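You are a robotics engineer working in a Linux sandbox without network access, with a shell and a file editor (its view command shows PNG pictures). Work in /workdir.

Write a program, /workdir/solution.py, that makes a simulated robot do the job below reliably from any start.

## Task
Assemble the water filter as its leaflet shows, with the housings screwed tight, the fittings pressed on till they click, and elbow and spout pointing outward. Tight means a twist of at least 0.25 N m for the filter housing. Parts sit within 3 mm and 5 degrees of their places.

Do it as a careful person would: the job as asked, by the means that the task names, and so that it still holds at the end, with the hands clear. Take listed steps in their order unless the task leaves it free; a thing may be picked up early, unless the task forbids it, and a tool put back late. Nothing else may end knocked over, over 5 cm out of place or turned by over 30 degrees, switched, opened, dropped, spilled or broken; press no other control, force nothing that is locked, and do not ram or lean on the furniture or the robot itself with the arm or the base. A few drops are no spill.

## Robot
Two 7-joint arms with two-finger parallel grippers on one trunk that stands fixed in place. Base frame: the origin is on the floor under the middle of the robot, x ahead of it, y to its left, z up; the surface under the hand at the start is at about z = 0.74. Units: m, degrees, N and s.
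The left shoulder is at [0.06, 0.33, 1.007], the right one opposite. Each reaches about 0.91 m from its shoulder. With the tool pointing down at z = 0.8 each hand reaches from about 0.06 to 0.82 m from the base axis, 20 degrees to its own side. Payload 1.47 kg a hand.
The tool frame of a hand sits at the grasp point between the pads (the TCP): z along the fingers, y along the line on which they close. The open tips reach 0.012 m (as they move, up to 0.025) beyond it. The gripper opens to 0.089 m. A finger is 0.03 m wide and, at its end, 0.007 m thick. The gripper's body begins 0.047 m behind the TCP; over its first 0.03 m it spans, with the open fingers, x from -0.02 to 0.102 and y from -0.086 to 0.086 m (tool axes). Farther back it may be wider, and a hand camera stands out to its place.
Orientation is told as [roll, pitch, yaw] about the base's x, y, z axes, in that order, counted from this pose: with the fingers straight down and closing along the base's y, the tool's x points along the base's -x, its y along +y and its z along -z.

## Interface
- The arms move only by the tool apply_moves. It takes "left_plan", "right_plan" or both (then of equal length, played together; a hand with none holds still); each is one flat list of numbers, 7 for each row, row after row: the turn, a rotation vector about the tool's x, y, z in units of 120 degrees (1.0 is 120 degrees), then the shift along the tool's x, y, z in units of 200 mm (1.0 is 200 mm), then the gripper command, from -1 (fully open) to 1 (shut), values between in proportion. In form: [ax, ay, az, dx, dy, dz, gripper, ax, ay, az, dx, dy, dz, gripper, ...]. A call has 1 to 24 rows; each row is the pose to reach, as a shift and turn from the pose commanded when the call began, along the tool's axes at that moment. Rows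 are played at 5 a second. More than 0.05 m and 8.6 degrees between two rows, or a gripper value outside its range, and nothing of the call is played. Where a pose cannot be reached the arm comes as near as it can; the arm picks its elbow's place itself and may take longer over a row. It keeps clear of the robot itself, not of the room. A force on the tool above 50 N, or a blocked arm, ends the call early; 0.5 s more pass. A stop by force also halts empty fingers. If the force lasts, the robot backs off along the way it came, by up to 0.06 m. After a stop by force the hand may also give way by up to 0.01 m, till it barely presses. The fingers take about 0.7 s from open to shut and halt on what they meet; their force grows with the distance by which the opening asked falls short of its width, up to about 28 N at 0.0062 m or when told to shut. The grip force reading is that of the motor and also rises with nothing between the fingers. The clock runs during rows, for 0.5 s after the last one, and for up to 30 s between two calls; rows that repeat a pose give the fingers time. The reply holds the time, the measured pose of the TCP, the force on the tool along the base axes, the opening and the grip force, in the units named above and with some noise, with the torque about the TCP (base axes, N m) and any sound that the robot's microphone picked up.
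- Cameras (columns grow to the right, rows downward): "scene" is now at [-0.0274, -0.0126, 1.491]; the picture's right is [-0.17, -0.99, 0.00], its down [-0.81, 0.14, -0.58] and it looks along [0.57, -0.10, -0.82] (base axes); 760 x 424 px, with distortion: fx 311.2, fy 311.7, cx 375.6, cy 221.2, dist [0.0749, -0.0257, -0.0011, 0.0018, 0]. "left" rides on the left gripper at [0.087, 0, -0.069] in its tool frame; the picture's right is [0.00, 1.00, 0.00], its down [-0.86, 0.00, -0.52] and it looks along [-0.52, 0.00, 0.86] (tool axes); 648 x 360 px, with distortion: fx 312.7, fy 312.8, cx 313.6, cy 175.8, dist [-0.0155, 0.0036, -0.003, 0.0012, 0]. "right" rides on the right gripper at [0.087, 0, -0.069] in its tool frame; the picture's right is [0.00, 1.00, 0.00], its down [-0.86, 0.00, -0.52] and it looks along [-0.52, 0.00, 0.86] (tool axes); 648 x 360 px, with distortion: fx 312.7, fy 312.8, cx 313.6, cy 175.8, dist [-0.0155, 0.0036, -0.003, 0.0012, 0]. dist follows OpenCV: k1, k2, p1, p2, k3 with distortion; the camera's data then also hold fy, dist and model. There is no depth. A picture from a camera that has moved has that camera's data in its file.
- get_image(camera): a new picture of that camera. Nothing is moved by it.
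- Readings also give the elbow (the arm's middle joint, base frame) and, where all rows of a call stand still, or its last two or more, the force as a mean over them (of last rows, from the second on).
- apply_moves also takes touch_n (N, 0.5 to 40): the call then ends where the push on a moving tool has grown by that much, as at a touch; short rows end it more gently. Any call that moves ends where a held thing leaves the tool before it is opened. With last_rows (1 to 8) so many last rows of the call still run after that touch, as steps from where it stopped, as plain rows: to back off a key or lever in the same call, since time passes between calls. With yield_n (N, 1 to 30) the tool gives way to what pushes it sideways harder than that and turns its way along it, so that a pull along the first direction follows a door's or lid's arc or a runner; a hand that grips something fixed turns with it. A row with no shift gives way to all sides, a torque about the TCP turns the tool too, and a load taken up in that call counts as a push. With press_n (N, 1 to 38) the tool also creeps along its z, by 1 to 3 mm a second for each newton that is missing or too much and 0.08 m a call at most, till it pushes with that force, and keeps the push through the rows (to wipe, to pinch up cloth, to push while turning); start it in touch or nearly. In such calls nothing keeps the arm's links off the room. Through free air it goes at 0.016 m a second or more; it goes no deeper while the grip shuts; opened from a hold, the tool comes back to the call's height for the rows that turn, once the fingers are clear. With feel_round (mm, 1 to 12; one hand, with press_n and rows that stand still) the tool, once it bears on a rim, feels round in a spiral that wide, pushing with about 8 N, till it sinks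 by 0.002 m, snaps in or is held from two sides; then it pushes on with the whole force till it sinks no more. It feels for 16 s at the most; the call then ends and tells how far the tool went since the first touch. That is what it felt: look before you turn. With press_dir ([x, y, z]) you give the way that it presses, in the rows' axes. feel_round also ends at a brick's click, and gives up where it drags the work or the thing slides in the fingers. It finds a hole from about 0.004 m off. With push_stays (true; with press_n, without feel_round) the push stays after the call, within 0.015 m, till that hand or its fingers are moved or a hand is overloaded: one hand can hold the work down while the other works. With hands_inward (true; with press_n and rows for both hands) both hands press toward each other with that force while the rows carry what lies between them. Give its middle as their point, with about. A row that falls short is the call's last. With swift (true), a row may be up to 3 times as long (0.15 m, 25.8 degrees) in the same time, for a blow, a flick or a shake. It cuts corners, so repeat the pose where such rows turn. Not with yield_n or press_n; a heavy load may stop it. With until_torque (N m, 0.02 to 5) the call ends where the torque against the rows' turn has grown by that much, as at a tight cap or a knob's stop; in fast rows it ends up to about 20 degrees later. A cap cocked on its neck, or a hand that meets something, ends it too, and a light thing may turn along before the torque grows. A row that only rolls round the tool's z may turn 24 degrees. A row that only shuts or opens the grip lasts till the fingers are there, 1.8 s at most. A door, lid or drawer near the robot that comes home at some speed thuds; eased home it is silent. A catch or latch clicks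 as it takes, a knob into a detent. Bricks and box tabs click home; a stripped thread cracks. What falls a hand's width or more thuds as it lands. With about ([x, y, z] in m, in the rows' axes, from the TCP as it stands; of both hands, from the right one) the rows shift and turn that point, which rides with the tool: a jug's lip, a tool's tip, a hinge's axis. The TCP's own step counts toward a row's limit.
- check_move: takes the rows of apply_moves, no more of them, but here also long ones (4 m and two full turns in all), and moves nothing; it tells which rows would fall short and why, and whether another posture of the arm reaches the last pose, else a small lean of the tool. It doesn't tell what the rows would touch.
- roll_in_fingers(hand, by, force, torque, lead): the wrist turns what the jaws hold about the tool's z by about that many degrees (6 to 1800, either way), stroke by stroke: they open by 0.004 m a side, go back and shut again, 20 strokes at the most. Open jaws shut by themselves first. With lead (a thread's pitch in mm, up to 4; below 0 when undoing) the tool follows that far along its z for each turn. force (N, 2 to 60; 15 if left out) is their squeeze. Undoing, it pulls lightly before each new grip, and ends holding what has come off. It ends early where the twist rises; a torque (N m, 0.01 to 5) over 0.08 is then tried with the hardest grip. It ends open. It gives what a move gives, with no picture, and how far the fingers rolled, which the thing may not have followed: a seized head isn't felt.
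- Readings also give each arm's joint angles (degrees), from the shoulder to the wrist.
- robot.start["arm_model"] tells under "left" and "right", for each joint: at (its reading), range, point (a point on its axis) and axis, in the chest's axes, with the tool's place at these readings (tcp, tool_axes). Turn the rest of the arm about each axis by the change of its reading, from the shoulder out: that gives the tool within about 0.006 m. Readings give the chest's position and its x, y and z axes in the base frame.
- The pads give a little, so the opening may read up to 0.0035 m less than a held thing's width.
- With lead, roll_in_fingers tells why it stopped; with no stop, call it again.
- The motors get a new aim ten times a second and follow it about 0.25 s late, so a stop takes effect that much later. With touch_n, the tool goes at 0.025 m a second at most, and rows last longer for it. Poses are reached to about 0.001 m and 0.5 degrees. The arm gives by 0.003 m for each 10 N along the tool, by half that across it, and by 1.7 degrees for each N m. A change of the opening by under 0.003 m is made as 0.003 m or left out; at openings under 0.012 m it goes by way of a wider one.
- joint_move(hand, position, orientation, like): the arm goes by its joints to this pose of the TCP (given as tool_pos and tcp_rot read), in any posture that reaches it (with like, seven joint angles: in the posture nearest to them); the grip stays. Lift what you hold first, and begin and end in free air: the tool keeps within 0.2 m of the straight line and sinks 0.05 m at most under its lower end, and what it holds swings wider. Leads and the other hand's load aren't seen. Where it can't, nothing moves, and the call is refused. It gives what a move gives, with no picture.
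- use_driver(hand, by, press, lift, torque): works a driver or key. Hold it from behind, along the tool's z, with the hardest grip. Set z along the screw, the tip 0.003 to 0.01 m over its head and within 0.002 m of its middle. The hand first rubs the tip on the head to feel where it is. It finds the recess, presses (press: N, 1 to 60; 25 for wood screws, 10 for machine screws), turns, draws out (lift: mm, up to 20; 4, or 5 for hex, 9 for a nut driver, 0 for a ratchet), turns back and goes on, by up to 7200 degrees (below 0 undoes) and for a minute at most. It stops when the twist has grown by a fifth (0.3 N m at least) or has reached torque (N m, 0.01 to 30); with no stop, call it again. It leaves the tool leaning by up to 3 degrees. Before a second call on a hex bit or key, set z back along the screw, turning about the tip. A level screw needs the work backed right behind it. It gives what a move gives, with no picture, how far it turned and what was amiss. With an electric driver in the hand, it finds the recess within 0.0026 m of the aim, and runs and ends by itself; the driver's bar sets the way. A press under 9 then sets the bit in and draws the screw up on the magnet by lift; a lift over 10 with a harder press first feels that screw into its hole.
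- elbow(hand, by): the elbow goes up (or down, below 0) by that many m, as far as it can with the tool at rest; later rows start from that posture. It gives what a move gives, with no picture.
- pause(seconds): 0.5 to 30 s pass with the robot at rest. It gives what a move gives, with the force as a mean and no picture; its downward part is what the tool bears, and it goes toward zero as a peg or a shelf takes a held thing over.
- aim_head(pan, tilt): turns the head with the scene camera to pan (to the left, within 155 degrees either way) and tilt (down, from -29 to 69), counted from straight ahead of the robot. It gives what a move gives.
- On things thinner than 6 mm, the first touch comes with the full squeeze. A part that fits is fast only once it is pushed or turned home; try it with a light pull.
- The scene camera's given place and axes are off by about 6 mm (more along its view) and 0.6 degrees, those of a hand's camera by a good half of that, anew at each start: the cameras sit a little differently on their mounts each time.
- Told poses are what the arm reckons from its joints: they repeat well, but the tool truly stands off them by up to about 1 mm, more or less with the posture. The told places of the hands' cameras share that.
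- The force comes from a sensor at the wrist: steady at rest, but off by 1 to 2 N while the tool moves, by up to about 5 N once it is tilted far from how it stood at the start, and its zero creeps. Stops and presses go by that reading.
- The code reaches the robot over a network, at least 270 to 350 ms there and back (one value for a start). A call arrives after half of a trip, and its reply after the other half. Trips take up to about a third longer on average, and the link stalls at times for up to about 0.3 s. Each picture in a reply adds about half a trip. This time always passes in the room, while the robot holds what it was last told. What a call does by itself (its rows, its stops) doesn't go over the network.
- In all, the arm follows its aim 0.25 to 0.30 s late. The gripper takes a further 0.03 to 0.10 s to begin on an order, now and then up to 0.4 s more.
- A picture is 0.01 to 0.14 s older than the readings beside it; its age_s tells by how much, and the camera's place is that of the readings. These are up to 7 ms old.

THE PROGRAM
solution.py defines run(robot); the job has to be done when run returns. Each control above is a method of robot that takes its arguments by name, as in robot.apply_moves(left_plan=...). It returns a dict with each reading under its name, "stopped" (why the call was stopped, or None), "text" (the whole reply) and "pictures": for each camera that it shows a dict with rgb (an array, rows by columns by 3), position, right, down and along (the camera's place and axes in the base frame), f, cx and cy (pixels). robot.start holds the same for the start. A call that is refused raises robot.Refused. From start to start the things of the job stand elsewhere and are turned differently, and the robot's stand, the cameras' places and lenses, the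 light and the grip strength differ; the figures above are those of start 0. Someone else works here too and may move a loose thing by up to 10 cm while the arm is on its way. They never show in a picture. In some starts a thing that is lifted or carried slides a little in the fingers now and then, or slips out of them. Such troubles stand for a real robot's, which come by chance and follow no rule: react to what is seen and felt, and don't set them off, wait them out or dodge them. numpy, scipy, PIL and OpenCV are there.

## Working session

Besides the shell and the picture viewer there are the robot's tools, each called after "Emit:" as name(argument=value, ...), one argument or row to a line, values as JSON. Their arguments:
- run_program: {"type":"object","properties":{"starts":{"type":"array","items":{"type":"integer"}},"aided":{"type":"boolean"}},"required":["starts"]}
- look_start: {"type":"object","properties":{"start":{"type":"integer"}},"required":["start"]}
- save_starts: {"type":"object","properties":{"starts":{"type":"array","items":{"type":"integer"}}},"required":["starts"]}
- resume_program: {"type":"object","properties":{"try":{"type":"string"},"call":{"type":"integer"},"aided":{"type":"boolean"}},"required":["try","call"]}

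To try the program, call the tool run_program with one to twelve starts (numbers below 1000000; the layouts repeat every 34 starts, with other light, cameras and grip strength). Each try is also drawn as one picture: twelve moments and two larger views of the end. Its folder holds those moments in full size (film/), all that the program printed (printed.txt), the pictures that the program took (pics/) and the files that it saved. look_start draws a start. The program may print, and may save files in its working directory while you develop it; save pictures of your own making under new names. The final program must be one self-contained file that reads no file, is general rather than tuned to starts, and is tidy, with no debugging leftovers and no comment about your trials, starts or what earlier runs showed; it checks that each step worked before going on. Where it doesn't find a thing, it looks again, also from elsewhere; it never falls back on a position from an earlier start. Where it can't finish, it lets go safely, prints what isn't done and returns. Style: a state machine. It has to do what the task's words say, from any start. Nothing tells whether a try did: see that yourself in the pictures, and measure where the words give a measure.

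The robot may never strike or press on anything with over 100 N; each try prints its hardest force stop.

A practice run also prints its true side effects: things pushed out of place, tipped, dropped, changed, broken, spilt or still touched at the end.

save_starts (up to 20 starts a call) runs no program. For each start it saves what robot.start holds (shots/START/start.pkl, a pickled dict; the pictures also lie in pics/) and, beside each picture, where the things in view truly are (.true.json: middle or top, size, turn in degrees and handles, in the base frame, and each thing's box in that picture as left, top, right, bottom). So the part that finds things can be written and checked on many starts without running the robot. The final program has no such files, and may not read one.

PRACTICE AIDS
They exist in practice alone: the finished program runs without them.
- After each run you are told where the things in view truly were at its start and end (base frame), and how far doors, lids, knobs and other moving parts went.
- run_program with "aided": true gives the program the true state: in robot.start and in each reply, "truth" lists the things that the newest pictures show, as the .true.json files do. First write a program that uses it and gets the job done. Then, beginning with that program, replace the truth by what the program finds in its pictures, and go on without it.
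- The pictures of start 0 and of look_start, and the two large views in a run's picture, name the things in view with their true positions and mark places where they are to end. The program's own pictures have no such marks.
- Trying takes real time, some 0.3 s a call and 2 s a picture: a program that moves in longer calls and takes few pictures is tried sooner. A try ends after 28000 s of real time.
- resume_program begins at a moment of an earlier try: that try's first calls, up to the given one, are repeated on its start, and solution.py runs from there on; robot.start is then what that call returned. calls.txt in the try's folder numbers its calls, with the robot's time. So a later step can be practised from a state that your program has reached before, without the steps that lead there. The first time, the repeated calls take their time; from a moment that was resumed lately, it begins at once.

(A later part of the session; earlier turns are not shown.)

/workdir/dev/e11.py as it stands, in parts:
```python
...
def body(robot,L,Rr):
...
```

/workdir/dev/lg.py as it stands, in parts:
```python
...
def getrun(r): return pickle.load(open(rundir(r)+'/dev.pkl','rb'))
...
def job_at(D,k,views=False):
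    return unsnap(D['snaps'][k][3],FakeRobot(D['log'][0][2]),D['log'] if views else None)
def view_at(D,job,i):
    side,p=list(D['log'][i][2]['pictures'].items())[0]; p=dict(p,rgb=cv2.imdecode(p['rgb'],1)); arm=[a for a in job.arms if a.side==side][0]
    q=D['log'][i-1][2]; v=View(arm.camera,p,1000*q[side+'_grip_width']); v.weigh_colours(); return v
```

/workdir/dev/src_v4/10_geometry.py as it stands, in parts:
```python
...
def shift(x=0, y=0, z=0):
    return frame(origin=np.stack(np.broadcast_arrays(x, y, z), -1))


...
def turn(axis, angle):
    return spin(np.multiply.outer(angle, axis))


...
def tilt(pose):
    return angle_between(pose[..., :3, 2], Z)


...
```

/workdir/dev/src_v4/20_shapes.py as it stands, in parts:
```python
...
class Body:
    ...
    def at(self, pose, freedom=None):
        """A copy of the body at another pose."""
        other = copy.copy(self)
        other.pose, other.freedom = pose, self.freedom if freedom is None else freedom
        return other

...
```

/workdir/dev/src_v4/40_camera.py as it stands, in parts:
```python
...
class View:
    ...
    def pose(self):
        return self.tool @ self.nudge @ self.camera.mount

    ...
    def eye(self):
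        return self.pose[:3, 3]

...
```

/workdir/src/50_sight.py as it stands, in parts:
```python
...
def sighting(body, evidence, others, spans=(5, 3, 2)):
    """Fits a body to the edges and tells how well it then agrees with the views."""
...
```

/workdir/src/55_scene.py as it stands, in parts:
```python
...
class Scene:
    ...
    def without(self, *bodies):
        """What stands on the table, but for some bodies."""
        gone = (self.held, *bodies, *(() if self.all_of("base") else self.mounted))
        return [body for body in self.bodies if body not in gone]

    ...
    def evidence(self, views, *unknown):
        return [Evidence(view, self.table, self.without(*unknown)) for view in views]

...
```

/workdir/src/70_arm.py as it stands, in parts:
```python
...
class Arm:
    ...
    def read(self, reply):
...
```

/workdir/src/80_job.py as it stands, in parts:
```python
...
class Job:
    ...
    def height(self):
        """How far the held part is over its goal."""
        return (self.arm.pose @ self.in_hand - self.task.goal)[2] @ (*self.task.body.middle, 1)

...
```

```bash
cd /workdir && sed -n 95,375p src/50_sight.py
```

```text
def probes(body, count):
    """Points spread over the outside of a body, by colour."""
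    spread = {}
    for solid in (solid for solid in body.solids if solid.half[0] * max(solid.half) > 25):
        points = skin(solid, body.reach / 14)
        spread.setdefault(solid.colour, []).append(points[body.gap(moved(body.pose, points)) > -0.05])
    spread = {colour: np.vstack(points) for colour, points in spread.items()}
    total = sum(np.sqrt(len(points)) for points in spread.values())
    return {colour: points[np.random.default_rng(0).permutation(len(points))[:int(count * np.sqrt(len(points)) / total)]]
            for colour, points in spread.items()}


def region_score(points, poses, evidence):
    """For each pose, the mean evidence under the probe points, summed over the views."""
    score = np.zeros(len(poses))
    for colour, local in points.items():
        placed = moved(poses, local).astype(np.float32)
        for item in evidence:
            score += item.view.look_up(item.of(colour), item.view.project(placed)).sum(1)
    return score / sum(map(len, points.values()))


def coloured_places(body, evidence, table, count):
    """Clouds of points in space at which the views agree on a body's main colour, best first."""
    step, colour = 5.0, body.solids[0].colour
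    corner = np.r_[table[0] - 30, TABLE + 3]
    size = np.int32(np.r_[np.minimum(table[1], (1050, 800)) + 30 - corner[:2], 165] / step)
    votes, seen = np.zeros((2, *size[::-1]), np.float32)
    for item in evidence:
        lens = item.view.camera.matrix @ inverse(item.view.pose)[:3]
        weight = np.float32(~item.blind * np.where(item.cover, 0.35, 1))
        layers = np.dstack([item.of(colour) * weight, weight])
        for level in range(size[2]):
            plane = lens @ np.transpose([(step, 0, 0, 0), (0, step, 0, 0), (*(corner + level * step * Z), 1)])
            warped = cv2.warpPerspective(layers, plane, size[:2], flags=cv2.INTER_LINEAR | cv2.WARP_INVERSE_MAP)
            warped[np.add.outer(plane[2, 1] * np.arange(size[1]), plane[2, 0] * np.arange(size[0])) + plane[2, 2] < 30] = 0
            votes[level] += warped[..., 0]
            seen[level] += warped[..., 1]
    agreement = (votes / (seen + 1.5)).T
    blur = np.sort(body.solids[0].half)[1] / 2.5 / step
    density, places = ndimage.gaussian_filter(np.maximum(agreement, 0) ** 2, blur, mode="constant"), []
    cells = np.argwhere(agreement > 0.1)
    while len(places) < count and len(cells):
        distance = norm(cells - cells[np.argmax(density[tuple(cells.T)])]) * step
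        cloud = cells[distance < 0.8 * body.reach]
        cloud = cloud[agreement[tuple(cloud.T)] > 0.6 * agreement[tuple(cloud.T)].max()]
        places.append(corner + step * cloud)
        cells = cells[distance > max(body.reach * 0.9, 30)]
    return places


def guesses(body, spots, rng, count, known):
    """Random poses of a body that put its first solid on one of the spots.  If the body is only
    free to lie flat, they are poses in which it can rest on the ground there."""
    rotation = turn(Z, rng.uniform(-1, 1, count) * (35 if body.kind in FACING else 180))
    if body.kind in FURNISHINGS:
        return frame(rotation[:, :3, :3], rng.choice(spots, count))
    askew = rng.random((2, count)) < 0.5 * body.freedom[2]
    lean = np.where(askew[0], np.degrees(np.arccos(rng.uniform(-1, 1, count))), rng.choice(REST_TILTS.get(body.kind, (0, 90, 90)), count))
    roll = np.where(askew[1], rng.uniform(0, 360, count), rng.choice((-90, 90), count))
    rotation = (rotation @ turn(Y, lean) @ turn(Z, roll))[:, :3, :3]
    anchors = rng.choice(skin(body.solids[0], body.reach / 10), count)
    poses = frame(rotation, rng.choice(spots, count) - np.einsum("nij,nj->ni", rotation, anchors))
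    if body.freedom[2]:
        return poses
    lowest = moved(poses, np.vstack([hull(solid) for solid in body.solids]))[..., 2].min(1)
    return raised(poses, ground_under(point_of(poses, body.middle), known) - lowest)


def distinct(body, poses, scores, count, apart):
    """The best of some poses that differ from each other in place or bearing."""
    marks = moved(poses, body.middle + body.reach * np.array([Z, -Z, X if body.kind in SIDED else 0 * X]))
    chosen, left = [], np.argsort(-scores)
    while len(left) and len(chosen) < count:
        chosen.append(left[0])
        left = left[norm(marks[left] - marks[left[0]]).max(1) > apart]
    return poses[chosen], scores[chosen]


def climb(body, poses, evidence, rng, points=90, start=0.25, end=0.012, tries=24):
    """Lets each pose wander toward better agreement with the coloured regions."""
    points = probes(body, points)
    scale = body.freedom * np.repeat([body.reach, 57], 3)
    for size in np.geomspace(start, end, 14):
        steps = rng.normal(size=(len(poses), tries, 6)) * scale * size * (rng.random((len(poses), tries, 6)) < 0.6)
        steps[:, 0] = 0
        trials = nudged(poses[:, None], steps, point_of(poses, body.middle)[:, None])
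        lowest = moved(trials, np.vstack(list(points.values())))[..., 2].min(-1) - TABLE
        scores = region_score(points, trials.reshape(-1, 4, 4), evidence).reshape(lowest.shape)
        scores -= 0.1 * np.maximum(-1 - lowest, 0) + 0.005 * np.maximum(lowest - 16, 0)
        if body.kind in FACING:
            scores -= np.abs(heading(trials)) > 35
        poses, scores = trials[np.arange(len(poses)), scores.argmax(1)], scores.max(1)
    return poses, scores


def outline_in_view(body, view, others):
    """The points of a body's outline that a view shows, their pixels and directions in the picture,
    and the zoom: close up, where a pixel is finer than the shapes are known, several count as one."""
    eye, grain = point_of(inverse(body.pose), view.eye), norm(body.centre - view.eye) / view.camera.matrix[0, 0]
    zoom = max(1, 0.65 / grain)
    pieces = [outline(solid, eye, 4 * grain * zoom) for solid in body.solids]
    local, ways = (np.vstack(part) for part in zip(*pieces))
    points = moved(body.pose, local)
    pixels = view.project(points)
    along = view.project(moved(body.pose, local + ways)) - pixels
    keep = view.shows(pixels, 4) & (norm(along) > 0.1) & (points[:, 2] > TABLE - 1)
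    sight = unit(body.centre - view.eye)
    nearby = [other for other in others if norm(np.cross(sight, other.centre - view.eye)) < other.reach + 1.3 * body.reach]
    for other in (body, view.fingers, *nearby):
        keep[keep] = ~other.hides(view.eye, points[keep])
    return local[keep], pixels[keep], unit(along[keep]), zoom


def edge_profiles(body, view, others, span):
    """The visible outline points of a body, their pixels and normals in the picture, and the
    strength of the edges found along these normals, in steps of half a pixel."""
    local, pixels, along, zoom = outline_in_view(body, view, others)
    if len(local) == 0:
        return None
    normals = along[:, ::-1] * (1, -1)
    line = pixels[:, None] + normals[:, None] * zoom * np.arange(-span - 1, span + 1.1, 0.5)[:, None]
    tones = sum(cv2.remap(view.smooth, (line + aside * along[:, None]).astype(np.float32), None, cv2.INTER_LINEAR,
                          borderMode=cv2.BORDER_REPLICATE) for aside in (-1.2, 0, 1.2)) / 3
    return local, pixels, normals / zoom, norm(tones[:, 3:-1] - tones[:, 1:-3])


def nearest_edges(strength, expected):
    """The offset of the edge next to the expected one in each profile, and the trust it deserves."""
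    rows, offsets = np.arange(len(strength)), (np.arange(strength.shape[1]) - strength.shape[1] // 2) / 2
    peaks = (strength[:, 1:-1] >= strength[:, :-2]) & (strength[:, 1:-1] > strength[:, 2:])
    column = np.argmax(peaks * strength[:, 1:-1] * np.exp(-((offsets[1:-1] - expected[:, None]) / 1.6) ** 2), 1) + 1
    before, top, after = (strength[rows, column + i] for i in (-1, 0, 1))
    between = np.clip(0.25 * (after - before) / np.maximum(2 * top - before - after, 1e-6), -0.5, 0.5)
    return offsets[column] + between, peaks[rows, column - 1] * top ** 2 / (top ** 2 + 0.35 ** 2)


def fit_edges(body, views, others, spread, spans, pivot=None, weight=150):
    """Moves a body, by about `spread` along and about the axes of a pivot frame, until its outline
    lies on the edges in the views.  Returns the share of the outline that found an edge."""
    pivot = frame(origin=body.centre) if pivot is None else pivot
    start, axes, rng = body.pose, pivot[:3, :3], np.random.default_rng(0)
    values, support = np.zeros(6), 0.0

    def pose_at(values):
        return nudged(start, ((values * spread).reshape(values.shape[:-1] + (2, 3)) @ axes.T).reshape(values.shape), pivot[:3, 3])

    for span in spans:
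        strengths, slopes = [], []
        for view in views:
            found = edge_profiles(body, view, others, span)
            if found:
                local, pixels, normals, strength = found
                shifted = view.project(moved(pose_at(values + 0.01 * np.eye(6)), local))
                slopes.append(np.sum((shifted - pixels) * normals, -1).T / 0.01)
                strengths.append(strength)
        if sum(map(len, strengths)) < 12:
            return 0.0
        strength, slope, step = np.vstack(strengths), np.vstack(slopes), np.zeros(6)
        if span > 3:
            some = rng.permutation(len(slope))[:700]
            merit = np.pad(strength / (strength + 0.5), ((0, 0), (1, 1)), constant_values=0.2)
            for size in np.geomspace(1, 0.04, 10):
                trials = step + size * rng.normal(size=(300, 6)) * (np.arange(300) > 0)[:, None]
                columns = np.clip(np.rint(2 * (trials @ slope[some].T + span)) + 1, 0, merit.shape[1] - 1).astype(int)
                step = trials[np.argmax(merit[some, columns].mean(1) - 0.002 * np.sum((values + trials) ** 2, 1))]
        target, trust = nearest_edges(strength, slope @ step)
        step += robust_step(slope, target - slope @ step, trust * min(1, weight / len(slope)), values + step)
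        values = values + step
        body.pose, support = pose_at(values), np.mean(trust * (np.abs(slope @ step - target) < 0.9))
    return support


def colour_match(body, evidence):
    """How well the colours inside a body's outline suit it: the mean evidence, and its sum over
    the views with the area counted in squares of the body's reach."""
    total, area = 0.0, 1e-3
    for item in evidence:
        drawn = drawing(item.view, body)
        scale = (item.view.camera.matrix[0, 0] * body.reach / norm(body.centre - item.view.eye)) ** 2
        for colour in {solid.colour for solid in body.solids}:
            total += item.of(colour)[drawn == PAINTS.index(colour)].sum() / scale
        area += np.count_nonzero(drawn[~item.blind]) / scale
    return total / area, total


def ground_under(points, bodies):
    """The height of the table, the boards or the base under each point."""
    sky = points.mean(0) + 1e6 * Z
    tops = [sky[2] - ray_entry(solid, body.pose, sky, unit(points - sky))
            for body in bodies if body.kind in FURNISHINGS[1:] for solid in body.solids]
    return np.max([np.full(len(points), TABLE), *tops], 0)


def stood_up(body, end, others):
    """The body exactly on end, with its axis up or down, or None if nothing is there to carry it."""
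    pose = turned_about(body.pose, swing(body.pose[:3, 2], end * Z), point_of(body.pose, body.solids[0].pose[:3, 3]))
    points = moved(pose, body.skin)
    rises = np.round(ground_under(points, others) - points[:, 2], 1)
    rises, votes = np.unique(rises[(np.abs(rises) < 8) & body.faces(-end)], return_counts=True)
    return body.at(raised(pose, rises[np.argmax(votes)]), FLAT) if len(rises) else None


Sighting = namedtuple("Sighting", "merit match support body")


def sighting(body, evidence, others, spans=(5, 3, 2)):
    """Fits a body to the edges and tells how well it then agrees with the views."""
    spread = (6, 6, 6, 2, 2, 2) if body.kind in FURNISHINGS else np.repeat([3, np.clip(200 / body.reach, 4, 10)], 3)
    support = fit_edges(body, [item.view for item in evidence], others, body.freedom * spread, spans)
    match, total = colour_match(body, evidence)
    sunk = max(0, TABLE - 1.5 - body.bottom) if body.kind not in FURNISHINGS else 0
    merit = (total / max(len(evidence), 1) + 0.3) * support ** 1.5 * (1 if body.freedom[2] else 1.15) / (1 + 0.15 * sunk)
    return Sighting(merit, match, support, body)


def best_sighting(shape, poses, evidence, others):
    """The best fit that starts from one of these poses, from the same turned over, or on end."""
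    def best(bodies, count=1, spans=(5, 3, 2)):
        return sorted((sighting(body, evidence, others, spans) for body in bodies if body), key=lambda one: -one.merit)[:count]

    kind = shape.kind
    found = best([shape.at(pose) for pose in poses], 3, (10, 5, 3) if kind in FURNISHINGS else (5, 3))
    first = found[0].body
    again = [one.body for one in found]
    if kind in TWO_FACED:
        again.append(shape.at(turned_about(first.pose, turn(first.pose[:3, TWO_FACED[kind]], 180), first.centre)))
    if kind not in FURNISHINGS:
        again += [stood_up(first, end, others) for end in (1, -1) if end > 0 or kind not in TWO_ENDED]
    return best(again)[0]


def clearness(view, body, others):
    """How well a view shows the place of a body: 1 for a free view from 400 mm."""
    marks = body.centre + 0.5 * body.reach * np.array([X, -X, Y, -Y, Z])
    framed = view.shows(view.project(marks)) & ~view.fingers.hides(view.eye, marks)
    hidden = np.any([other.hides(view.eye, marks) for other in others] or [False], 0)
    return np.mean(framed * np.where(hidden, 0.3, 1)) * (400 / max(norm(body.centre - view.eye), 330)) ** 2


def coverage(body, views, others):
    return sum(clearness(view, body, others) for view in views)


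def best_views(evidence, body, others, count=5):
    worth = np.array([clearness(item.view, body, others) for item in evidence])
    return [evidence[number] for number in np.argsort(-worth)[:count] if worth[number] > 0.1]


def search_furnishing(body, evidence, table, known):
    """The likeliest sighting of one of the large things."""
    rng = np.random.default_rng(0)
    poses = guesses(body, grid(np.arange(table[0, 0], 1050, 10), np.arange(*table[:, 1], 10), [TABLE]), rng, 5000, known)
    poses, _ = distinct(body, poses, region_score(probes(body, 40), poses, evidence), 40, 0.5 * body.reach)
    poses, _ = distinct(body, *climb(body, poses, evidence, rng), 6, 0.5 * body.reach)
    return best_sighting(body, climb(body, poses, evidence, rng, 900, 0.08, 0.005, 12)[0], evidence, known)


def search_place(kind, spots, evidence, known):
    """The likeliest sighting of a part at a cloud of points that have its colour."""
    rng, body = np.random.default_rng(0), Body(kind, np.eye(4))
    body.pose = frame(origin=spots.mean(0) - body.middle)
    evidence = best_views(evidence, body, known)
    if not evidence:
        return Sighting(0, 0, 0, body)
    starts = []
    for shape, count in ((body.at(body.pose, FLAT), 5), (body, 7)):
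        poses = guesses(shape, spots, rng, 1800, known)
        poses, _ = distinct(shape, poses, region_score(probes(shape, 40), poses, evidence), 4 * count, 0.4 * body.reach)
        starts += list(distinct(shape, *climb(shape, poses, evidence, rng), count, 0.3 * body.reach)[0])
    return best_sighting(body, starts, evidence, known)


def search_holder(board, evidence, known):
    """The likeliest sighting of the spout standing in its holder."""
    body = Body("spout", board.pose @ SPOUT_HOLDER)
    evidence = best_views(evidence, body, [], 6)
    poses = body.pose @ turn(Z, np.arange(0, 360, 3))
    poses, _ = distinct(body, poses, region_score(probes(body, 300), poses, evidence), 5, 15)
    return max((sighting(Body("spout", pose, freedom=np.array([0.5, 0.5, 0.05, 0.3, 0.3, 1])), evidence, known)
                for pose in poses), key=lambda one: one.merit)
```

```bash
cd /workdir && sed -n 1,188p src/20_shapes.py | sed -n 30,188p; cat dev/ed.py dev/t3.sh
```

```text
def ray_entry(solid, pose, origin, directions):
    """How far along each direction a ray from the origin enters the solid; infinite on a miss."""
    place = pose @ solid.pose
    start, way = (origin - place[:3, 3]) @ place[:3, :3], directions @ place[:3, :3] + 1e-12
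    ends = (np.array([-solid.half, solid.half]) - start)[:, None] / way
    enter, leave = ends.min(0), ends.max(0)
    if not solid.is_round:
        enter, leave = enter.max(1), leave.min(1)
        return np.where((enter < leave) & (leave > 0), enter, np.inf)
    square = np.sum(way[:, :2] ** 2, 1)
    nearest = -(way[:, :2] @ start[:2]) / square
    miss = start[:2] @ start[:2] / square - nearest ** 2
    outer, inner = (np.sqrt(np.maximum(r ** 2 / square - miss, 0)) for r in (solid.half[0], solid.bore))
    enter, leave = np.maximum(enter[:, 2], nearest - outer), np.minimum(leave[:, 2], nearest + outer)
    enter = np.where(np.abs(enter - nearest) < inner, nearest + inner, enter)
    return np.where((enter < leave) & (leave > 0), enter, np.inf)


def skin(solid, spacing):
    """Points on the surface of a solid, in the frame of its body."""
    def steps(half):
        return np.linspace(-half, half, int(np.ceil(2 * half / spacing)) + 1)

    if solid.is_round:
        radius, height = solid.half[0], solid.half[2]
        rings = [(radius, z) for z in steps(height)]
        rings += [(r, z) for r in np.arange(radius - spacing, solid.bore, -spacing) for z in (-height, height)]
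        points = np.vstack([circle(max(6, int(2 * np.pi * r / spacing))) * r + z * Z for r, z in rings])
    else:
        points = grid(*map(steps, solid.half))
        points = points[np.isclose(np.abs(points), solid.half).any(1)]
    return moved(solid.pose, points)


def hull(solid):
    """Points that span a solid, in the frame of its body."""
    if solid.is_round:
        return moved(solid.pose, np.vstack([circle(24) + Z, circle(24) - Z]) * solid.half)
    return moved(solid.pose, grid(*[np.linspace(-half, half, 2 + int(half / 25)) for half in solid.half]))


def outline(solid, eye, spacing):
    """Points and directions of the edges that a solid may show to an eye, in its body's frame."""
    def steps(half):
        count = max(1, min(40, int(2 * half / spacing)))
        return ((np.arange(count) + 0.5) / count * 2 - 1) * half

    eye, pieces = point_of(inverse(solid.pose), eye), []
    if solid.is_round:
        radius, height = solid.half[0], solid.half[2]
        if height > 1:
            aside = np.degrees(np.arccos(min(1, radius / max(norm(eye[:2]), 1e-6))))
            for angle in azimuth_of(eye) + np.array([-aside, aside]):
                pieces.append((moved(turn(Z, angle), grid([radius], [0], steps(height))), Z))
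        for r, z in itertools.product({radius, solid.bore} - {0}, (-height, height)):
            ring = circle(int(np.clip(2 * np.pi * r / spacing, 6, 60)))
            pieces.append((ring * r + z * Z, np.cross(Z, ring)))
    else:
        for axis in range(3):
            spans = [steps(half) if i == axis else (-half, half) for i, half in enumerate(solid.half)]
            pieces.append((grid(*spans), np.eye(3)[axis]))
    points = np.vstack([points for points, _ in pieces])
    ways = np.vstack([np.broadcast_to(way, points.shape) for points, way in pieces])
    return moved(solid.pose, points), ways @ solid.pose[:3, :3].T


BASE_TOP = 36.0
COLLARS = [(-87, 32), (0, 32), (87, 32)]
STUDS = {"elbow": (-105, -50), "gauge": (-40, -50), "knob": (35, -50), "spout": (105, -50)}
STUD_HEIGHT = 14.0
SPOUT_HOLDER = shift(-10, -74, 8)
SPOUT_BEND = [rod(6, -6, 6, "chrome", shift(35, 0, 135) @ turn(Y, angle) @ shift(-35)) for angle in range(9, 180, 18)]

SHAPES = {
    "ring": [rod(28.4, 0, 5.4, "red", bore=23.7)],
    "sediment": [rod(18.8, 0, 100, "white")],
    "carbon": [rod(18.8, 0, 100, "black")],
    "resin": [rod(18.8, 0, 100, "orange")],
    "plug": [rod(17.7, 12, 16.2, "green"), rod(4.7, 0, 12, "green"), rod(7.6, 16.2, 30, "green")],
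    "housing": [rod(26, 0, 95, "glass"), rod(28, 95, 116, "blue"), rod(26, 116, 124, "glass")],
    "gauge": [rod(17, 34, 34.3, "white"), rod(17, 21, 34, "chrome"), rod(8, 0, 21, "chrome")],
    "knob": [rod(13.7, 0, 24, "blue"), rod(4.5, -0.15, 0.05, "black")],
    "elbow": [rod(10, 0, 32, "grey"), rod(7.5, 6, 34, "grey", shift(z=23) @ turn(Y, 90))],
    "spout": [rod(6, 30, 135, "chrome"), rod(10, 0, 30, "chrome"), *SPOUT_BEND, rod(6, 123, 135, "chrome", shift(70))],
    "base": [slab(279, 149, 0, BASE_TOP, "white"),
             *[rod(22.4, BASE_TOP, BASE_TOP + 19.3, "white", shift(*at), bore=20) for at in COLLARS],
             *[rod(17, BASE_TOP, BASE_TOP + 0.1, colour, shift(*at)) for colour, at in zip(("black", "orange"), COLLARS[1:])],
             *[rod(5, BASE_TOP, BASE_TOP + 26, "white", shift(*at)) for at in COLLARS],
             *[rod(radius, BASE_TOP, BASE_TOP + STUD_HEIGHT, "chrome", shift(*at))
               for radius, at in zip((4.5, 3.5, 4, 5), STUDS.values())]],
    "ring board": [slab(269, 239, 0, 8, "teal"), slab(32, 180, 8, 22, "teal", shift(-4.5)),
                   *[slab(7, 60, 8, 16, "teal", shift(x, y)) for x in (-104, -76) for y in (-87, 0, 87)]],
    "spout board": [slab(269, 239, 0, 8, "teal"), rod(13, 0, 26, "teal", SPOUT_HOLDER, bore=10),
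                    *[rod(4, 8, 20, "teal", shift(-95, y)) for y in (-70, 0, 70)]],
    "leaflet": [slab(3, 430, 0, 318, "paper", turn(Y, 31.5)), slab(166, 430, 0, 2, "paper", shift(83))],
}
FURNISHINGS = ("leaflet", "base", "ring board", "spout board")
FLAT, FREE = np.array([1.0, 1, 0, 0, 0, 1]), np.ones(6)


def whole_skin(solids):
    return np.vstack([skin(solid, 6 if max(solid.half) < 100 else 25) for solid in solids])


SKINS = {kind: whole_skin(solids) for kind, solids in SHAPES.items()}


class Body:
    """A thing in the robot's model of the table.  `freedom` tells along and about which axes
    its pose may be uncertain."""

    def __init__(self, kind, pose, solids=None, freedom=FREE):
        self.kind, self.pose = kind, pose
        self.freedom = FLAT if kind in FURNISHINGS else freedom
        self.solids = solids or SHAPES[kind]
        self.skin = whole_skin(self.solids) if solids else SKINS[kind]
        self.middle, self.half = (self.skin.max(0) + self.skin.min(0)) / 2, np.ptp(self.skin, axis=0) / 2
        self.reach = norm(self.skin - self.middle).max()

    def at(self, pose, freedom=None):
        """A copy of the body at another pose."""
        other = copy.copy(self)
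        other.pose, other.freedom = pose, self.freedom if freedom is None else freedom
        return other

    @property
    def centre(self):
        return point_of(self.pose, self.middle)

    @property
    def bottom(self):
        return moved(self.pose, self.skin)[:, 2].min()

    def faces(self, end):
        """Which points of the skin look along the body's axis, or against it."""
        return self.gap(moved(self.pose, self.skin + end * Z)) > 0.3

    def gap(self, points):
        return np.min([gap_to(solid, self.pose, points) for solid in self.solids], 0)

    def ball_gaps(self, balls, far):
        """The gap to each of an array of balls; those that are surely far off count as `far`."""
        boxed = np.abs((balls[..., :3] - self.centre) @ self.pose[:3, :3]) - self.half
        near = (boxed < (balls[..., 3:] + far)).all(-1)
        gaps = np.full(near.shape, float(far))
        gaps[near] = np.minimum(self.gap(balls[near][:, :3]) - balls[near][:, 3], far)
        return gaps

    def hides(self, eye, points):
        """Which of the points the body hides from an eye."""
        rays, hidden = unit(points - eye), np.zeros(len(points), bool)
        near = norm(np.cross(rays, self.centre - eye)) < self.reach + 3
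        if near.any():
            entry = np.min([ray_entry(solid._replace(half=solid.half - 0.1, bore=solid.bore and solid.bore + 0.1),
                                      self.pose, eye, rays[near]) for solid in self.solids], 0)
            hidden[near] = entry < norm(points[near] - eye) - 0.3
        return hidden
def sub(path, old, new, count=1):
    path='/workdir/'+path if not path.startswith('/') else path
    s=open(path).read()
    assert s.count(old)>=1, (path, old[:60])
    assert count!=1 or s.count(old)==1, (path, old[:60], s.count(old))
    open(path,'w').write(s.replace(old,new))
def between(path,a,b,new):
    path='/workdir/'+path if not path.startswith('/') else path
    s=open(path).read(); i=s.index(a); j=s.index(b,i) if b else len(s)
    open(path,'w').write(s[:i]+new+s[j:])
#!/bin/bash
cd /workdir; export OMP_NUM_THREADS=1 OPENBLAS_NUM_THREADS=1
python dev/t3.py 0 "$@" > /tmp/t3a.txt 2>&1 & python dev/t3.py 1 "$@" > /tmp/t3b.txt 2>&1; wait
cat /tmp/t3a.txt /tmp/t3b.txt > /tmp/t3.txt
```

```bash
cd /workdir && cp -r src dev/src_v5 && cat > /tmp/a.py <<'EOF'
exec(open('/workdir/dev/lg.py').read())
import sys
runs=sorted(glob.glob('/workdir/runs/025_start*'))[int(sys.argv[1])::2]
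for r in runs:
    r=r.split('/')[-1]; D=getrun(r)
    for k,s in enumerate(D['snaps']):
        if s[0] not in ('reach','check'): continue
        job=job_at(D,k)
        if job.task.body.kind!='housing' or (s[0]=='check' and job.task.step): continue
        end=D['snaps'][k+1][2]; ims=[i for i in range(s[2],end) if D['log'][i][0]=='get_image']
        if not ims: continue
        v=view_at(D,job,ims[0]); body=job.task.body; sc=job.scene
        ev,others=sc.evidence([v],body),sc.without(body); fr=body.freedom*(1,1,.25,.3,.3,1)
        out=[]
        for ch in (np.eye(4),shift(z=124)@turn(X,180)):
            o=sighting(body.at(body.pose@ch,fr),ev,others,(5,3,2)); out.append((o.support,o.match))
        print(r,k,s[0],'tilt %.0f'%tilt(body.pose),'as is %.2f %.2f  flipped %.2f %.2f'%(*out[0],*out[1]),'diff %.2f'%(out[0][0]+.25*out[0][1]-out[1][0]-.25*out[1][1]),flush=True)
    del D
EOF
export OMP_NUM_THREADS=1 OPENBLAS_NUM_THREADS=1; python /tmp/a.py 0 > /tmp/o0 2>&1 & python /tmp/a.py 1 > /tmp/o1 2>&1; wait; cat /tmp/o0 /tmp/o1 | cut -c5-
```

```text
start103 76 reach tilt 88 as is 0.45 0.69  flipped 0.44 0.64 diff 0.02
start103 95 reach tilt 97 as is 0.57 0.61  flipped 0.53 0.54 diff 0.07
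start103 113 reach tilt 89 as is 0.57 0.53  flipped 0.39 0.50 diff 0.18
start103 119 check tilt 0 as is 0.44 0.26  flipped 0.26 0.19 diff 0.20
start103 121 reach tilt 0 as is 0.29 0.54  flipped 0.31 0.58 diff -0.03
start105 77 reach tilt 86 as is 0.64 0.76  flipped 0.46 0.67 diff 0.20
start105 96 reach tilt 88 as is 0.62 0.81  flipped 0.56 0.79 diff 0.07
start105 102 check tilt 0 as is 0.65 0.35  flipped 0.60 0.36 diff 0.05
start105 107 reach tilt 1 as is 0.46 0.44  flipped 0.52 0.53 diff -0.08
start105 126 reach tilt 98 as is 0.52 0.27  flipped 0.59 0.39 diff -0.10
start105 132 check tilt 0 as is 0.62 0.65  flipped 0.51 0.62 diff 0.12
start105 134 reach tilt 0 as is 0.54 0.47  flipped 0.39 0.50 diff 0.14
start113 81 reach tilt 1 as is 0.61 0.88  flipped 0.46 0.89 diff 0.14
start113 100 reach tilt 90 as is 0.50 0.93  flipped 0.43 0.72 diff 0.12
start113 119 reach tilt 93 as is 0.53 0.81  flipped 0.37 0.48 diff 0.24
start81 76 reach tilt 86 as is 0.61 0.80  flipped 0.46 0.73 diff 0.17
start81 95 reach tilt 89 as is 0.57 0.81  flipped 0.47 0.70 diff 0.13
start81 114 reach tilt 89 as is 0.58 0.80  flipped 0.34 0.50 diff 0.32
start83 121 reach tilt 89 as is 0.22 0.07  flipped 0.25 -0.04 diff -0.00
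start83 126 reach tilt 89 as is 0.56 0.91  flipped 0.48 0.86 diff 0.09
start83 137 reach tilt 179 as is 0.49 0.40  flipped 0.55 0.42 diff -0.07
start83 149 reach tilt 90 as is 0.06 -0.57  flipped 0.05 -0.50 diff -0.01
start83 154 reach tilt 91 as is 0.63 0.66  flipped 0.41 0.47 diff 0.26
start83 173 reach tilt 92 as is 0.52 0.66  flipped 0.45 0.61 diff 0.09
start83 192 reach tilt 95 as is 0.65 0.79  flipped 0.51 0.71 diff 0.16
start87 83 reach tilt 88 as is 0.51 0.82  flipped 0.48 0.76 diff 0.04
start87 89 check tilt 0 as is 0.48 0.64  flipped 0.45 0.57 diff 0.05
start87 91 reach tilt 0 as is 0.36 0.52  flipped 0.48 0.63 diff -0.15
start87 110 reach tilt 88 as is 0.58 0.79  flipped 0.51 0.70 diff 0.09
start87 129 reach tilt 91 as is 0.55 0.45  flipped 0.33 0.15 diff 0.30
start87 135 check tilt 90 as is 0.55 0.87  flipped 0.38 0.48 diff 0.26
start87 137 reach tilt 90 as is 0.62 0.80  flipped 0.47 0.70 diff 0.18
start104 80 reach tilt 89 as is 0.58 0.76  flipped 0.44 0.56 diff 0.19
start104 91 reach tilt 179 as is 0.67 0.66  flipped 0.54 0.69 diff 0.13
start104 105 check tilt 90 as is 0.46 0.59  flipped 0.49 0.67 diff -0.05
start104 107 reach tilt 89 as is 0.52 0.76  flipped 0.32 0.45 diff 0.28
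start104 118 check tilt 90 as is 0.54 0.77  flipped 0.36 0.42 diff 0.26
start104 122 reach tilt 88 as is 0.64 0.78  flipped 0.44 0.70 diff 0.23
start104 150 reach tilt 90 as is 0.38 0.05  flipped 0.47 0.46 diff -0.19
start104 166 check tilt 0 as is 0.39 0.43  flipped 0.54 0.71 diff -0.22
start104 168 reach tilt 0 as is 0.34 0.21  flipped 0.53 0.27 diff -0.20
start104 184 check tilt 0 as is 0.32 0.07  flipped 0.51 0.15 diff -0.22
start104 186 reach tilt 0 as is 0.42 0.10  flipped 0.56 0.11 diff -0.14
start104 202 check tilt 0 as is 0.39 0.15  flipped 0.54 0.16 diff -0.15
start104 204 reach tilt 0 as is 0.39 0.15  flipped 0.51 0.17 diff -0.12
start104 220 check tilt 0 as is 0.39 0.14  flipped 0.52 0.16 diff -0.12
start104 222 reach tilt 0 as is 0.39 0.12  flipped 0.55 0.15 diff -0.17
start104 238 check tilt 0 as is 0.32 0.09  flipped 0.54 0.15 diff -0.23
start104 240 reach tilt 0 as is 0.35 0.14  flipped 0.54 0.16 diff -0.19
start104 256 check tilt 0 as is 0.41 0.16  flipped 0.56 0.19 diff -0.16
start104 258 reach tilt 0 as is 0.38 0.16  flipped 0.53 0.18 diff -0.16
start104 274 check tilt 0 as is 0.46 0.00  flipped 0.54 0.09 diff -0.10
start104 276 reach tilt 0 as is 0.48 0.03  flipped 0.52 0.12 diff -0.07
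start104 292 check tilt 0 as is 0.46 0.19  flipped 0.44 0.26 diff 0.00
start104 294 reach tilt 0 as is 0.40 0.34  flipped 0.35 0.43 diff 0.03
start104 310 check tilt 0 as is 0.41 0.36  flipped 0.45 0.45 diff -0.06
start104 312 reach tilt 0 as is 0.45 0.37  flipped 0.45 0.46 diff -0.02
start104 328 check tilt 0 as is 0.37 0.12  flipped 0.35 0.22 diff -0.01
start104 333 reach tilt 178 as is 0.74 0.75  flipped 0.51 0.23 diff 0.36
start104 339 check tilt 90 as is 0.75 0.63  flipped 0.43 0.05 diff 0.46
start104 341 reach tilt 88 as is 0.54 0.80  flipped 0.42 0.63 diff 0.16
start104 359 reach tilt 88 as is 0.54 0.80  flipped 0.36 0.31 diff 0.30
start104 365 check tilt 90 as is 0.19 0.50  flipped 0.11 0.09 diff 0.18
start104 370 reach tilt 89 as is 0.58 0.75  flipped 0.52 0.52 diff 0.11
start108 80 reach tilt 84 as is 0.53 0.78  flipped 0.42 0.71 diff 0.13
start108 96 check tilt 0 as is 0.60 0.18  flipped 0.63 0.20 diff -0.04
start108 101 reach tilt 2 as is 0.70 0.53  flipped 0.61 0.62 diff 0.06
start108 120 reach tilt 89 as is 0.55 0.81  flipped 0.48 0.77 diff 0.08
start108 126 check tilt 0 as is 0.58 0.70  flipped 0.42 0.61 diff 0.19
start108 128 reach tilt 0 as is 0.35 0.40  flipped 0.45 0.47 diff -0.12
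start108 146 reach tilt 88 as is 0.47 0.54  flipped 0.38 0.23 diff 0.16
start108 152 check tilt 90 as is 0.41 0.72  flipped 0.30 0.36 diff 0.21
start108 157 reach tilt 91 as is 0.62 0.67  flipped 0.45 0.53 diff 0.20
start80 90 reach tilt 89 as is 0.60 0.76  flipped 0.49 0.69 diff 0.12
start80 115 reach tilt 87 as is 0.19 0.56  flipped 0.16 0.51 diff 0.04
start80 118 reach tilt 94 as is 0.60 0.61  flipped 0.39 0.57 diff 0.22
start80 129 check tilt 90 as is 0.57 0.74  flipped 0.39 0.68 diff 0.19
start80 131 reach tilt 90 as is 0.65 0.76  flipped 0.38 0.59 diff 0.32
start80 150 reach tilt 89 as is 0.49 0.78  flipped 0.37 0.67 diff 0.15
start80 156 check tilt 0 as is 0.47 0.56  flipped 0.32 0.48 diff 0.17
start80 158 reach tilt 0 as is 0.28 0.42  flipped 0.33 0.50 diff -0.07
start82 79 reach tilt 90 as is 0.56 0.56  flipped 0.34 0.35 diff 0.27
start82 98 reach tilt 89 as is 0.47 0.97  flipped 0.37 0.78 diff 0.15
start82 117 reach tilt 90 as is 0.39 0.79  flipped 0.38 0.70 diff 0.03
start84 83 reach tilt 90 as is 0.49 0.86  flipped 0.39 0.68 diff 0.14
start84 108 reach tilt 86 as is 0.55 0.76  flipped 0.43 0.58 diff 0.16
start84 127 reach tilt 90 as is 0.16 -0.42  flipped 0.17 -0.48 diff 0.00
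start84 132 reach tilt 90 as is 0.53 0.72  flipped 0.44 0.56 diff 0.14
start88 85 reach tilt 90 as is 0.54 0.75  flipped 0.47 0.69 diff 0.09
start88 91 check tilt 0 as is 0.41 0.58  flipped 0.35 0.49 diff 0.09
start88 93 reach tilt 0 as is 0.40 0.65  flipped 0.31 0.58 diff 0.11
start88 112 reach tilt 85 as is 0.47 0.77  flipped 0.38 0.60 diff 0.13
start88 131 reach tilt 89 as is 0.45 0.91  flipped 0.28 0.56 diff 0.26
```

```bash
cd /workdir && cat > /tmp/a.py <<'EOF'
exec(open('/workdir/dev/lg.py').read())
for f in sorted(glob.glob('/workdir/runs/02[0-9]_start*/trace.txt')):
    if 'housing met something over' not in open(f).read(): continue
    r=f.split('/')[-2]; D=getrun(r)
    for k,s in enumerate(D['snaps']):
        if s[0]=='recover' and D['snaps'][k-1][0]=='align':
            job=job_at(D,k)
            if job.task.body.kind=='housing' and job.task.step:
                q=D['log'][s[2]-1][2]; ims=[i for i in range(s[2]) if D['log'][i][0]=='get_image']; tr=D['log'][ims[-1]][2].get('truth')
                print(r,k,'height %.1f'%job.height(),job.arm.force,job.arm.stopped and job.arm.stopped[:70],[(t['tilt'],np.round(t['centre'],3).tolist()) for t in tr or [] if 'housing' in t['name'] and t['centre'][2]>0.9])
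    del D
EOF
python /tmp/a.py; grep -nE "^==|While|confirm hous|find|held sup" runs/025_start108/trace.txt | grep -B6 -A4 While | cut -c1-170 | head -70
```

```text
023_start78 125 height 94.3 [ 0.  -1.7 -1.4] stopped in row 9 (right hand): the force on the tool changed by as muc [(3, [0.442, -0.036, 0.973])]
023_start78 130 height 94.3 [ 0.1 -1.4  0.1] stopped in row 9 (right hand): the force on the tool changed by as muc [(2, [0.442, -0.038, 0.975])]
025_start104 111 height 127.7 [-1.3  0.4  0.2] None [(1, [0.76, 0.032, 0.976])]
025_start104 154 height 96.9 [-0.4  0.4  0.3] stopped in row 9 (left hand): the force on the tool changed by as much [(179, [0.672, 0.093, 0.966])]
025_start104 159 height 96.9 [-0.7  0.5  0.2] stopped in row 9 (left hand): the force on the tool changed by as much [(179, [0.669, 0.093, 0.967])]
025_start104 172 height 90.0 [-0.8  0.5  0. ] stopped in row 10 (left hand): the force on the tool changed by as muc [(180, [0.669, 0.092, 0.973])]
025_start104 177 height 89.5 [-0.7  0.2  0.1] stopped in row 10 (left hand): the force on the tool changed by as muc [(179, [0.67, 0.092, 0.973])]
025_start104 190 height 89.3 [-0.7  0.3 -0.2] stopped in row 10 (left hand): the force on the tool changed by as muc [(179, [0.671, 0.092, 0.974])]
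025_start104 195 height 89.5 [-0.7  0.2 -0.4] stopped in row 10 (left hand): the force on the tool changed by as muc [(179, [0.671, 0.091, 0.975])]
025_start104 208 height 89.9 [-0.4 -0.2 -0.3] stopped in row 10 (left hand): the force on the tool changed by as muc [(179, [0.671, 0.094, 0.973])]
025_start104 213 height 89.9 [-0.3 -0.3  0.1] stopped in row 10 (left hand): the force on the tool changed by as muc [(179, [0.671, 0.093, 0.974])]
025_start104 226 height 89.5 [-0.6 -0.1  0.3] stopped in row 10 (left hand): the force on the tool changed by as muc [(179, [0.671, 0.092, 0.974])]
025_start104 231 height 89.3 [-1.  -0.2 -0.1] stopped in row 10 (left hand): the force on the tool changed by as muc [(178, [0.67, 0.091, 0.975])]
025_start104 244 height 95.3 [-0.9  0.1 -0.2] stopped in row 9 (left hand): the force on the tool changed by as much [(179, [0.67, 0.095, 0.968])]
025_start104 249 height 95.2 [-0.7  0.   0. ] stopped in row 9 (left hand): the force on the tool changed by as much [(180, [0.671, 0.096, 0.968])]
025_start104 262 height 88.3 [-0.9 -0.1  0.4] stopped in row 11 (left hand): the force on the tool changed by as muc [(180, [0.669, 0.095, 0.975])]
025_start104 267 height 88.3 [-1.2  0.   0.4] stopped in row 10 (left hand): the force on the tool changed by as muc [(179, [0.669, 0.093, 0.975])]
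025_start104 280 height 96.3 [-0.7  0.1  0.8] stopped in row 9 (left hand): the force on the tool changed by as much [(179, [0.67, 0.094, 0.967])]
025_start104 285 height 95.0 [-0.7 -0.3  0.6] stopped in row 9 (left hand): the force on the tool changed by as much [(179, [0.668, 0.094, 0.968])]
025_start104 298 height 89.7 [-1.2  0.2  0.6] stopped in row 10 (left hand): the force on the tool changed by as muc [(179, [0.671, 0.093, 0.973])]
025_start104 303 height 89.9 [-0.9  0.2  0.7] stopped in row 10 (left hand): the force on the tool changed by as muc [(179, [0.67, 0.093, 0.973])]
025_start104 316 height 89.5 [-1.   0.4  0.6] stopped in row 11 (left hand): the force on the tool changed by as muc [(179, [0.672, 0.092, 0.974])]
025_start104 321 height 89.4 [-1.1  0.4  0.7] stopped in row 10 (left hand): the force on the tool changed by as muc [(179, [0.671, 0.094, 0.975])]
025_start108 84 height 90.7 [ 0.6 -0.1  0. ] stopped in row 10 (right hand): the force on the tool changed by as mu [(2, [0.662, 0.008, 0.977])]
025_start108 89 height 90.6 [ 0.5 -0.3 -0.2] stopped in row 10 (right hand): the force on the tool changed by as mu [(2, [0.662, 0.009, 0.978])]
101:     held sup 0.79 0.88 SLID [0.4 0.5 0.5] [ 0.5 -0.5  0. ] truth-est [0.3 0.6 0.3] tilt 1/1 log 162
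103:     held sup 0.85 0.83  [-0.1  0.2  0.1] [ 0. -0.  0.] truth-est [1.1 0.6 0.1] tilt 0/0 log 166
112:== left sediment step 3 cost 0.8 lean 0/0 w38 at [708.4 338.1 798. ] tilt 0
119:     held sup 0.69 0.73  [ 0.   0.6 -0.1] [-0.1 -0.2 -0. ] truth-est [ 0.7  1.  -0. ] tilt 0/0 log 186
121:     held sup 0.76 0.63  [ 0.4  0.6 -0.1] [-0.1 -0.1 -0. ] truth-est [ 0.8  0.5 -0.2] tilt 0/0 log 190
130:== left plug step 7 cost 4.1 lean 0/0 w16 at [614.2 303.4 765. ] tilt 0
134:While in 'reach': the left hand met something on its way
137:== left plug step 7 cost 4.0 lean 0/0 w16 at [614.2 303.4 765. ] tilt 0
145:     held sup 0.71 0.77 SLID [1.3 0.3 0.2] [-0.   4.7  0.2] truth-est [-0.2  0.7  0.4] tilt 0/5 log 214
147:     held sup 0.81 0.81  [0.1 0.1 0.1] [0.  0.1 0. ] truth-est [-0.2  0.6 -0.1] tilt 5/0 log 217
149:     held sup 0.82 0.85  [ 0.  -0.1  0. ] [ 0.   0.2 -0. ] truth-est [0.3 0.  0.5] tilt 5/0 log 221
--
188:     held sup 0.70 0.72  [-0.1  0.3 -0.1] [-0.   0.1  0. ] truth-est [ 0.4  1.3 -0.4] tilt 1/0 log 269
190:     held sup 0.77 0.78  [-0.2  0.3 -0.2] [-0.   0.2  0.1] truth-est [ 0.5  1.1 -0.2] tilt 1/0 log 273
199:== right housing step 10 cost 5.9 lean 9/75 w56 at [ 763.  -374.4  774.1] tilt 84
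201:     confirm housing True sup 0.56 match 0.78 [-0.5  0.5 -0.7] [ 0.3  0.8 -0.1] truth-est [-2.5 -2.1  0.5] tilt 84/83
206:     held sup 0.68 0.80 SLID [ 4.6  0.5 -5.4] [-0.1  2.7  0.3] truth-est [ 3.3 -2.4  2.9] tilt 1/3 log 294
208:     held sup 0.83 0.83  [ 0.1 -0.3  0.2] [ 0.   0.  -0.1] truth-est [ 3.8 -2.1  3.8] tilt 2/1 log 297
211:While in 'align': the housing met something over its seat
215:== right housing step 10 cost 4.9 lean -/78 w56 at [658.2  10.1 973.2] tilt 1
218:     held sup 0.80 0.81  [ 0.1 -0.3  0.1] [ 0.   0.  -0.1] truth-est [ 3.3 -1.7  3.6] tilt 2/0 log 304
221:While in 'align': the housing met something over its seat
225:== right housing ASIDE [480.   29.9 740. ] tilt 0 cost 4.6 lean -/78 w56 at [658.7  10.7 974.4] tilt 0
232:     held sup 0.65 0.67  [ 0.8 -0.4  0.7] [ 0.  -0.3 -0.1] truth-est [-1.3  1.6  1.3] tilt 3/0 log 315
237:     confirm housing True sup 0.56 match 0.19 [-1.4  7.   0. ] [-0. -0.  0.] truth-est [-0.6 -3.   0. ] tilt 0/0
238:While in 'check': the housing is not seen where it was put
242:     find housing True [476.7  34.1 800.4] sup 0.44 match 0.49 truth-est [ 1.3 -0.1  1.6] tilt 0/2
244:== left housing step 10 cost 1.3 lean 15/15 w56 at [476.7  34.1 800.4] tilt 2
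246:     confirm housing True sup 0.70 match 0.53 [ 1.3 -0.2 -0. ] [-0.3 -1.2 -0. ] truth-est [0.1 0.1 1.7] tilt 0/0
251:     held sup 0.66 0.70  [ 0.9 -0.1  0. ] [-0.   0.6 -0. ] truth-est [-0.8  1.   1.9] tilt 0/1 log 346
--
322:     confirm housing True sup 0.76 match 0.50 [-0.2  0.5 -0.3] [0.2 0.2 0. ] truth-est [-0.1 -0.6  0.3] tilt 0/0
351:== right housing ASIDE [480. 152. 768.] tilt 90 cost 2.5 lean 17/15 w52 at [ 601.6 -559.4  767. ] tilt 88
354:     confirm housing True sup 0.49 match 0.54 [-1.4 -1.8  0.7] [ 0.6 -0.7 -1.3] truth-est [-1.1  0.1  0.3] tilt 90/89
359:     held sup 0.18 0.56 SLID [ 0.2 -1.1 13.2] [0.2 4.  1. ] truth-est [ 0.2  3.1 -3.7] tilt 91/94 log 520
360:     held sup 0.62 0.67  [ 0.2 -0.3  0.3] [0.1 0.3 0.2] truth-est [ 0.3  2.9 -3.5] tilt 87/90 log 523
365:     confirm housing True sup 0.49 match 0.72 [3.1 7.  0.9] [0.1 0.  0.7] truth-est [ 0.9 -2.  -0.8] tilt 90/90
366:While in 'check': the housing is not seen where it was put
371:     find housing True [483.5  97.4 770.3] sup 0.41 match 0.39 truth-est [ 0.5 -2.4 -2.3] tilt 90/91
373:== left housing step 9 cost 5.2 lean 46/45 w56 at [483.5  97.4 770.3] tilt 91
375:     confirm housing True sup 0.65 match 0.67 [-0.2 -1.3  0. ] [-1.1 -0.   0.3] truth-est [ 0.7 -1.1 -2.3] tilt 90/90
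380:     held sup 0.67 0.80 SLID [2.4 0.4 0.6] [-0.1  0.8  0.2] truth-est [-0.9 -2.9  2.1] tilt 0/1 log 555
382:     held sup 0.76 0.77  [ 0.1  0.2 -0. ] [-0.1  0.   0.1] truth-est [-0.8 -2.8  2. ] tilt 1/0 log 560
391:     confirm housing True sup 0.70 match 0.45 [-0.3  2.  -0.9] [-0.3  0.4  0. ] truth-est [ 0.1 -0.   0.9] tilt 0/0
420:== right knob step 13 cost 2.5 lean 0/0 w28 at [ 438.9 -269.3  751.9] tilt 0
427:     held sup 0.86 0.90  [-0.4  0.1 -0.4] [-0.  -0.3 -0. ] truth-est [-0.7 -1.5 -0.5] tilt 0/0 log 632
429:     held sup 0.85 0.91  [-0.1 -0.  -0.3] [-0.  -0.3  0. ] truth-est [-0.6 -1.6 -0.8] tilt 0/0 log 636
441:== right gauge step 12 cost 1.4 lean 0/0 w34 at [ 695.8 -227.2  765.1] tilt 0
445:While in 'reach': things near the gauge are not where they were
449:     find gauge True [ 670.6 -308.7  765.2] sup 0.81 match 0.59 truth-est [-0.6 -1.3 -0.2] tilt 0/0
451:== right gauge step 12 cost 1.6 lean 0/0 w34 at [ 670.6 -308.7  765.2] tilt 0
459:     held sup 0.77 0.85 SLID [-1.  -0.2  1.2] [-0.4  1.  -0. ] truth-est [0.1 1.3 1.4] tilt 0/1 log 680
461:     held sup 0.79 0.81  [0.1 0.1 0.1] [-0.  -0.1 -0. ] truth-est [-0.4  1.4  1.5] tilt 1/0 log 684
```

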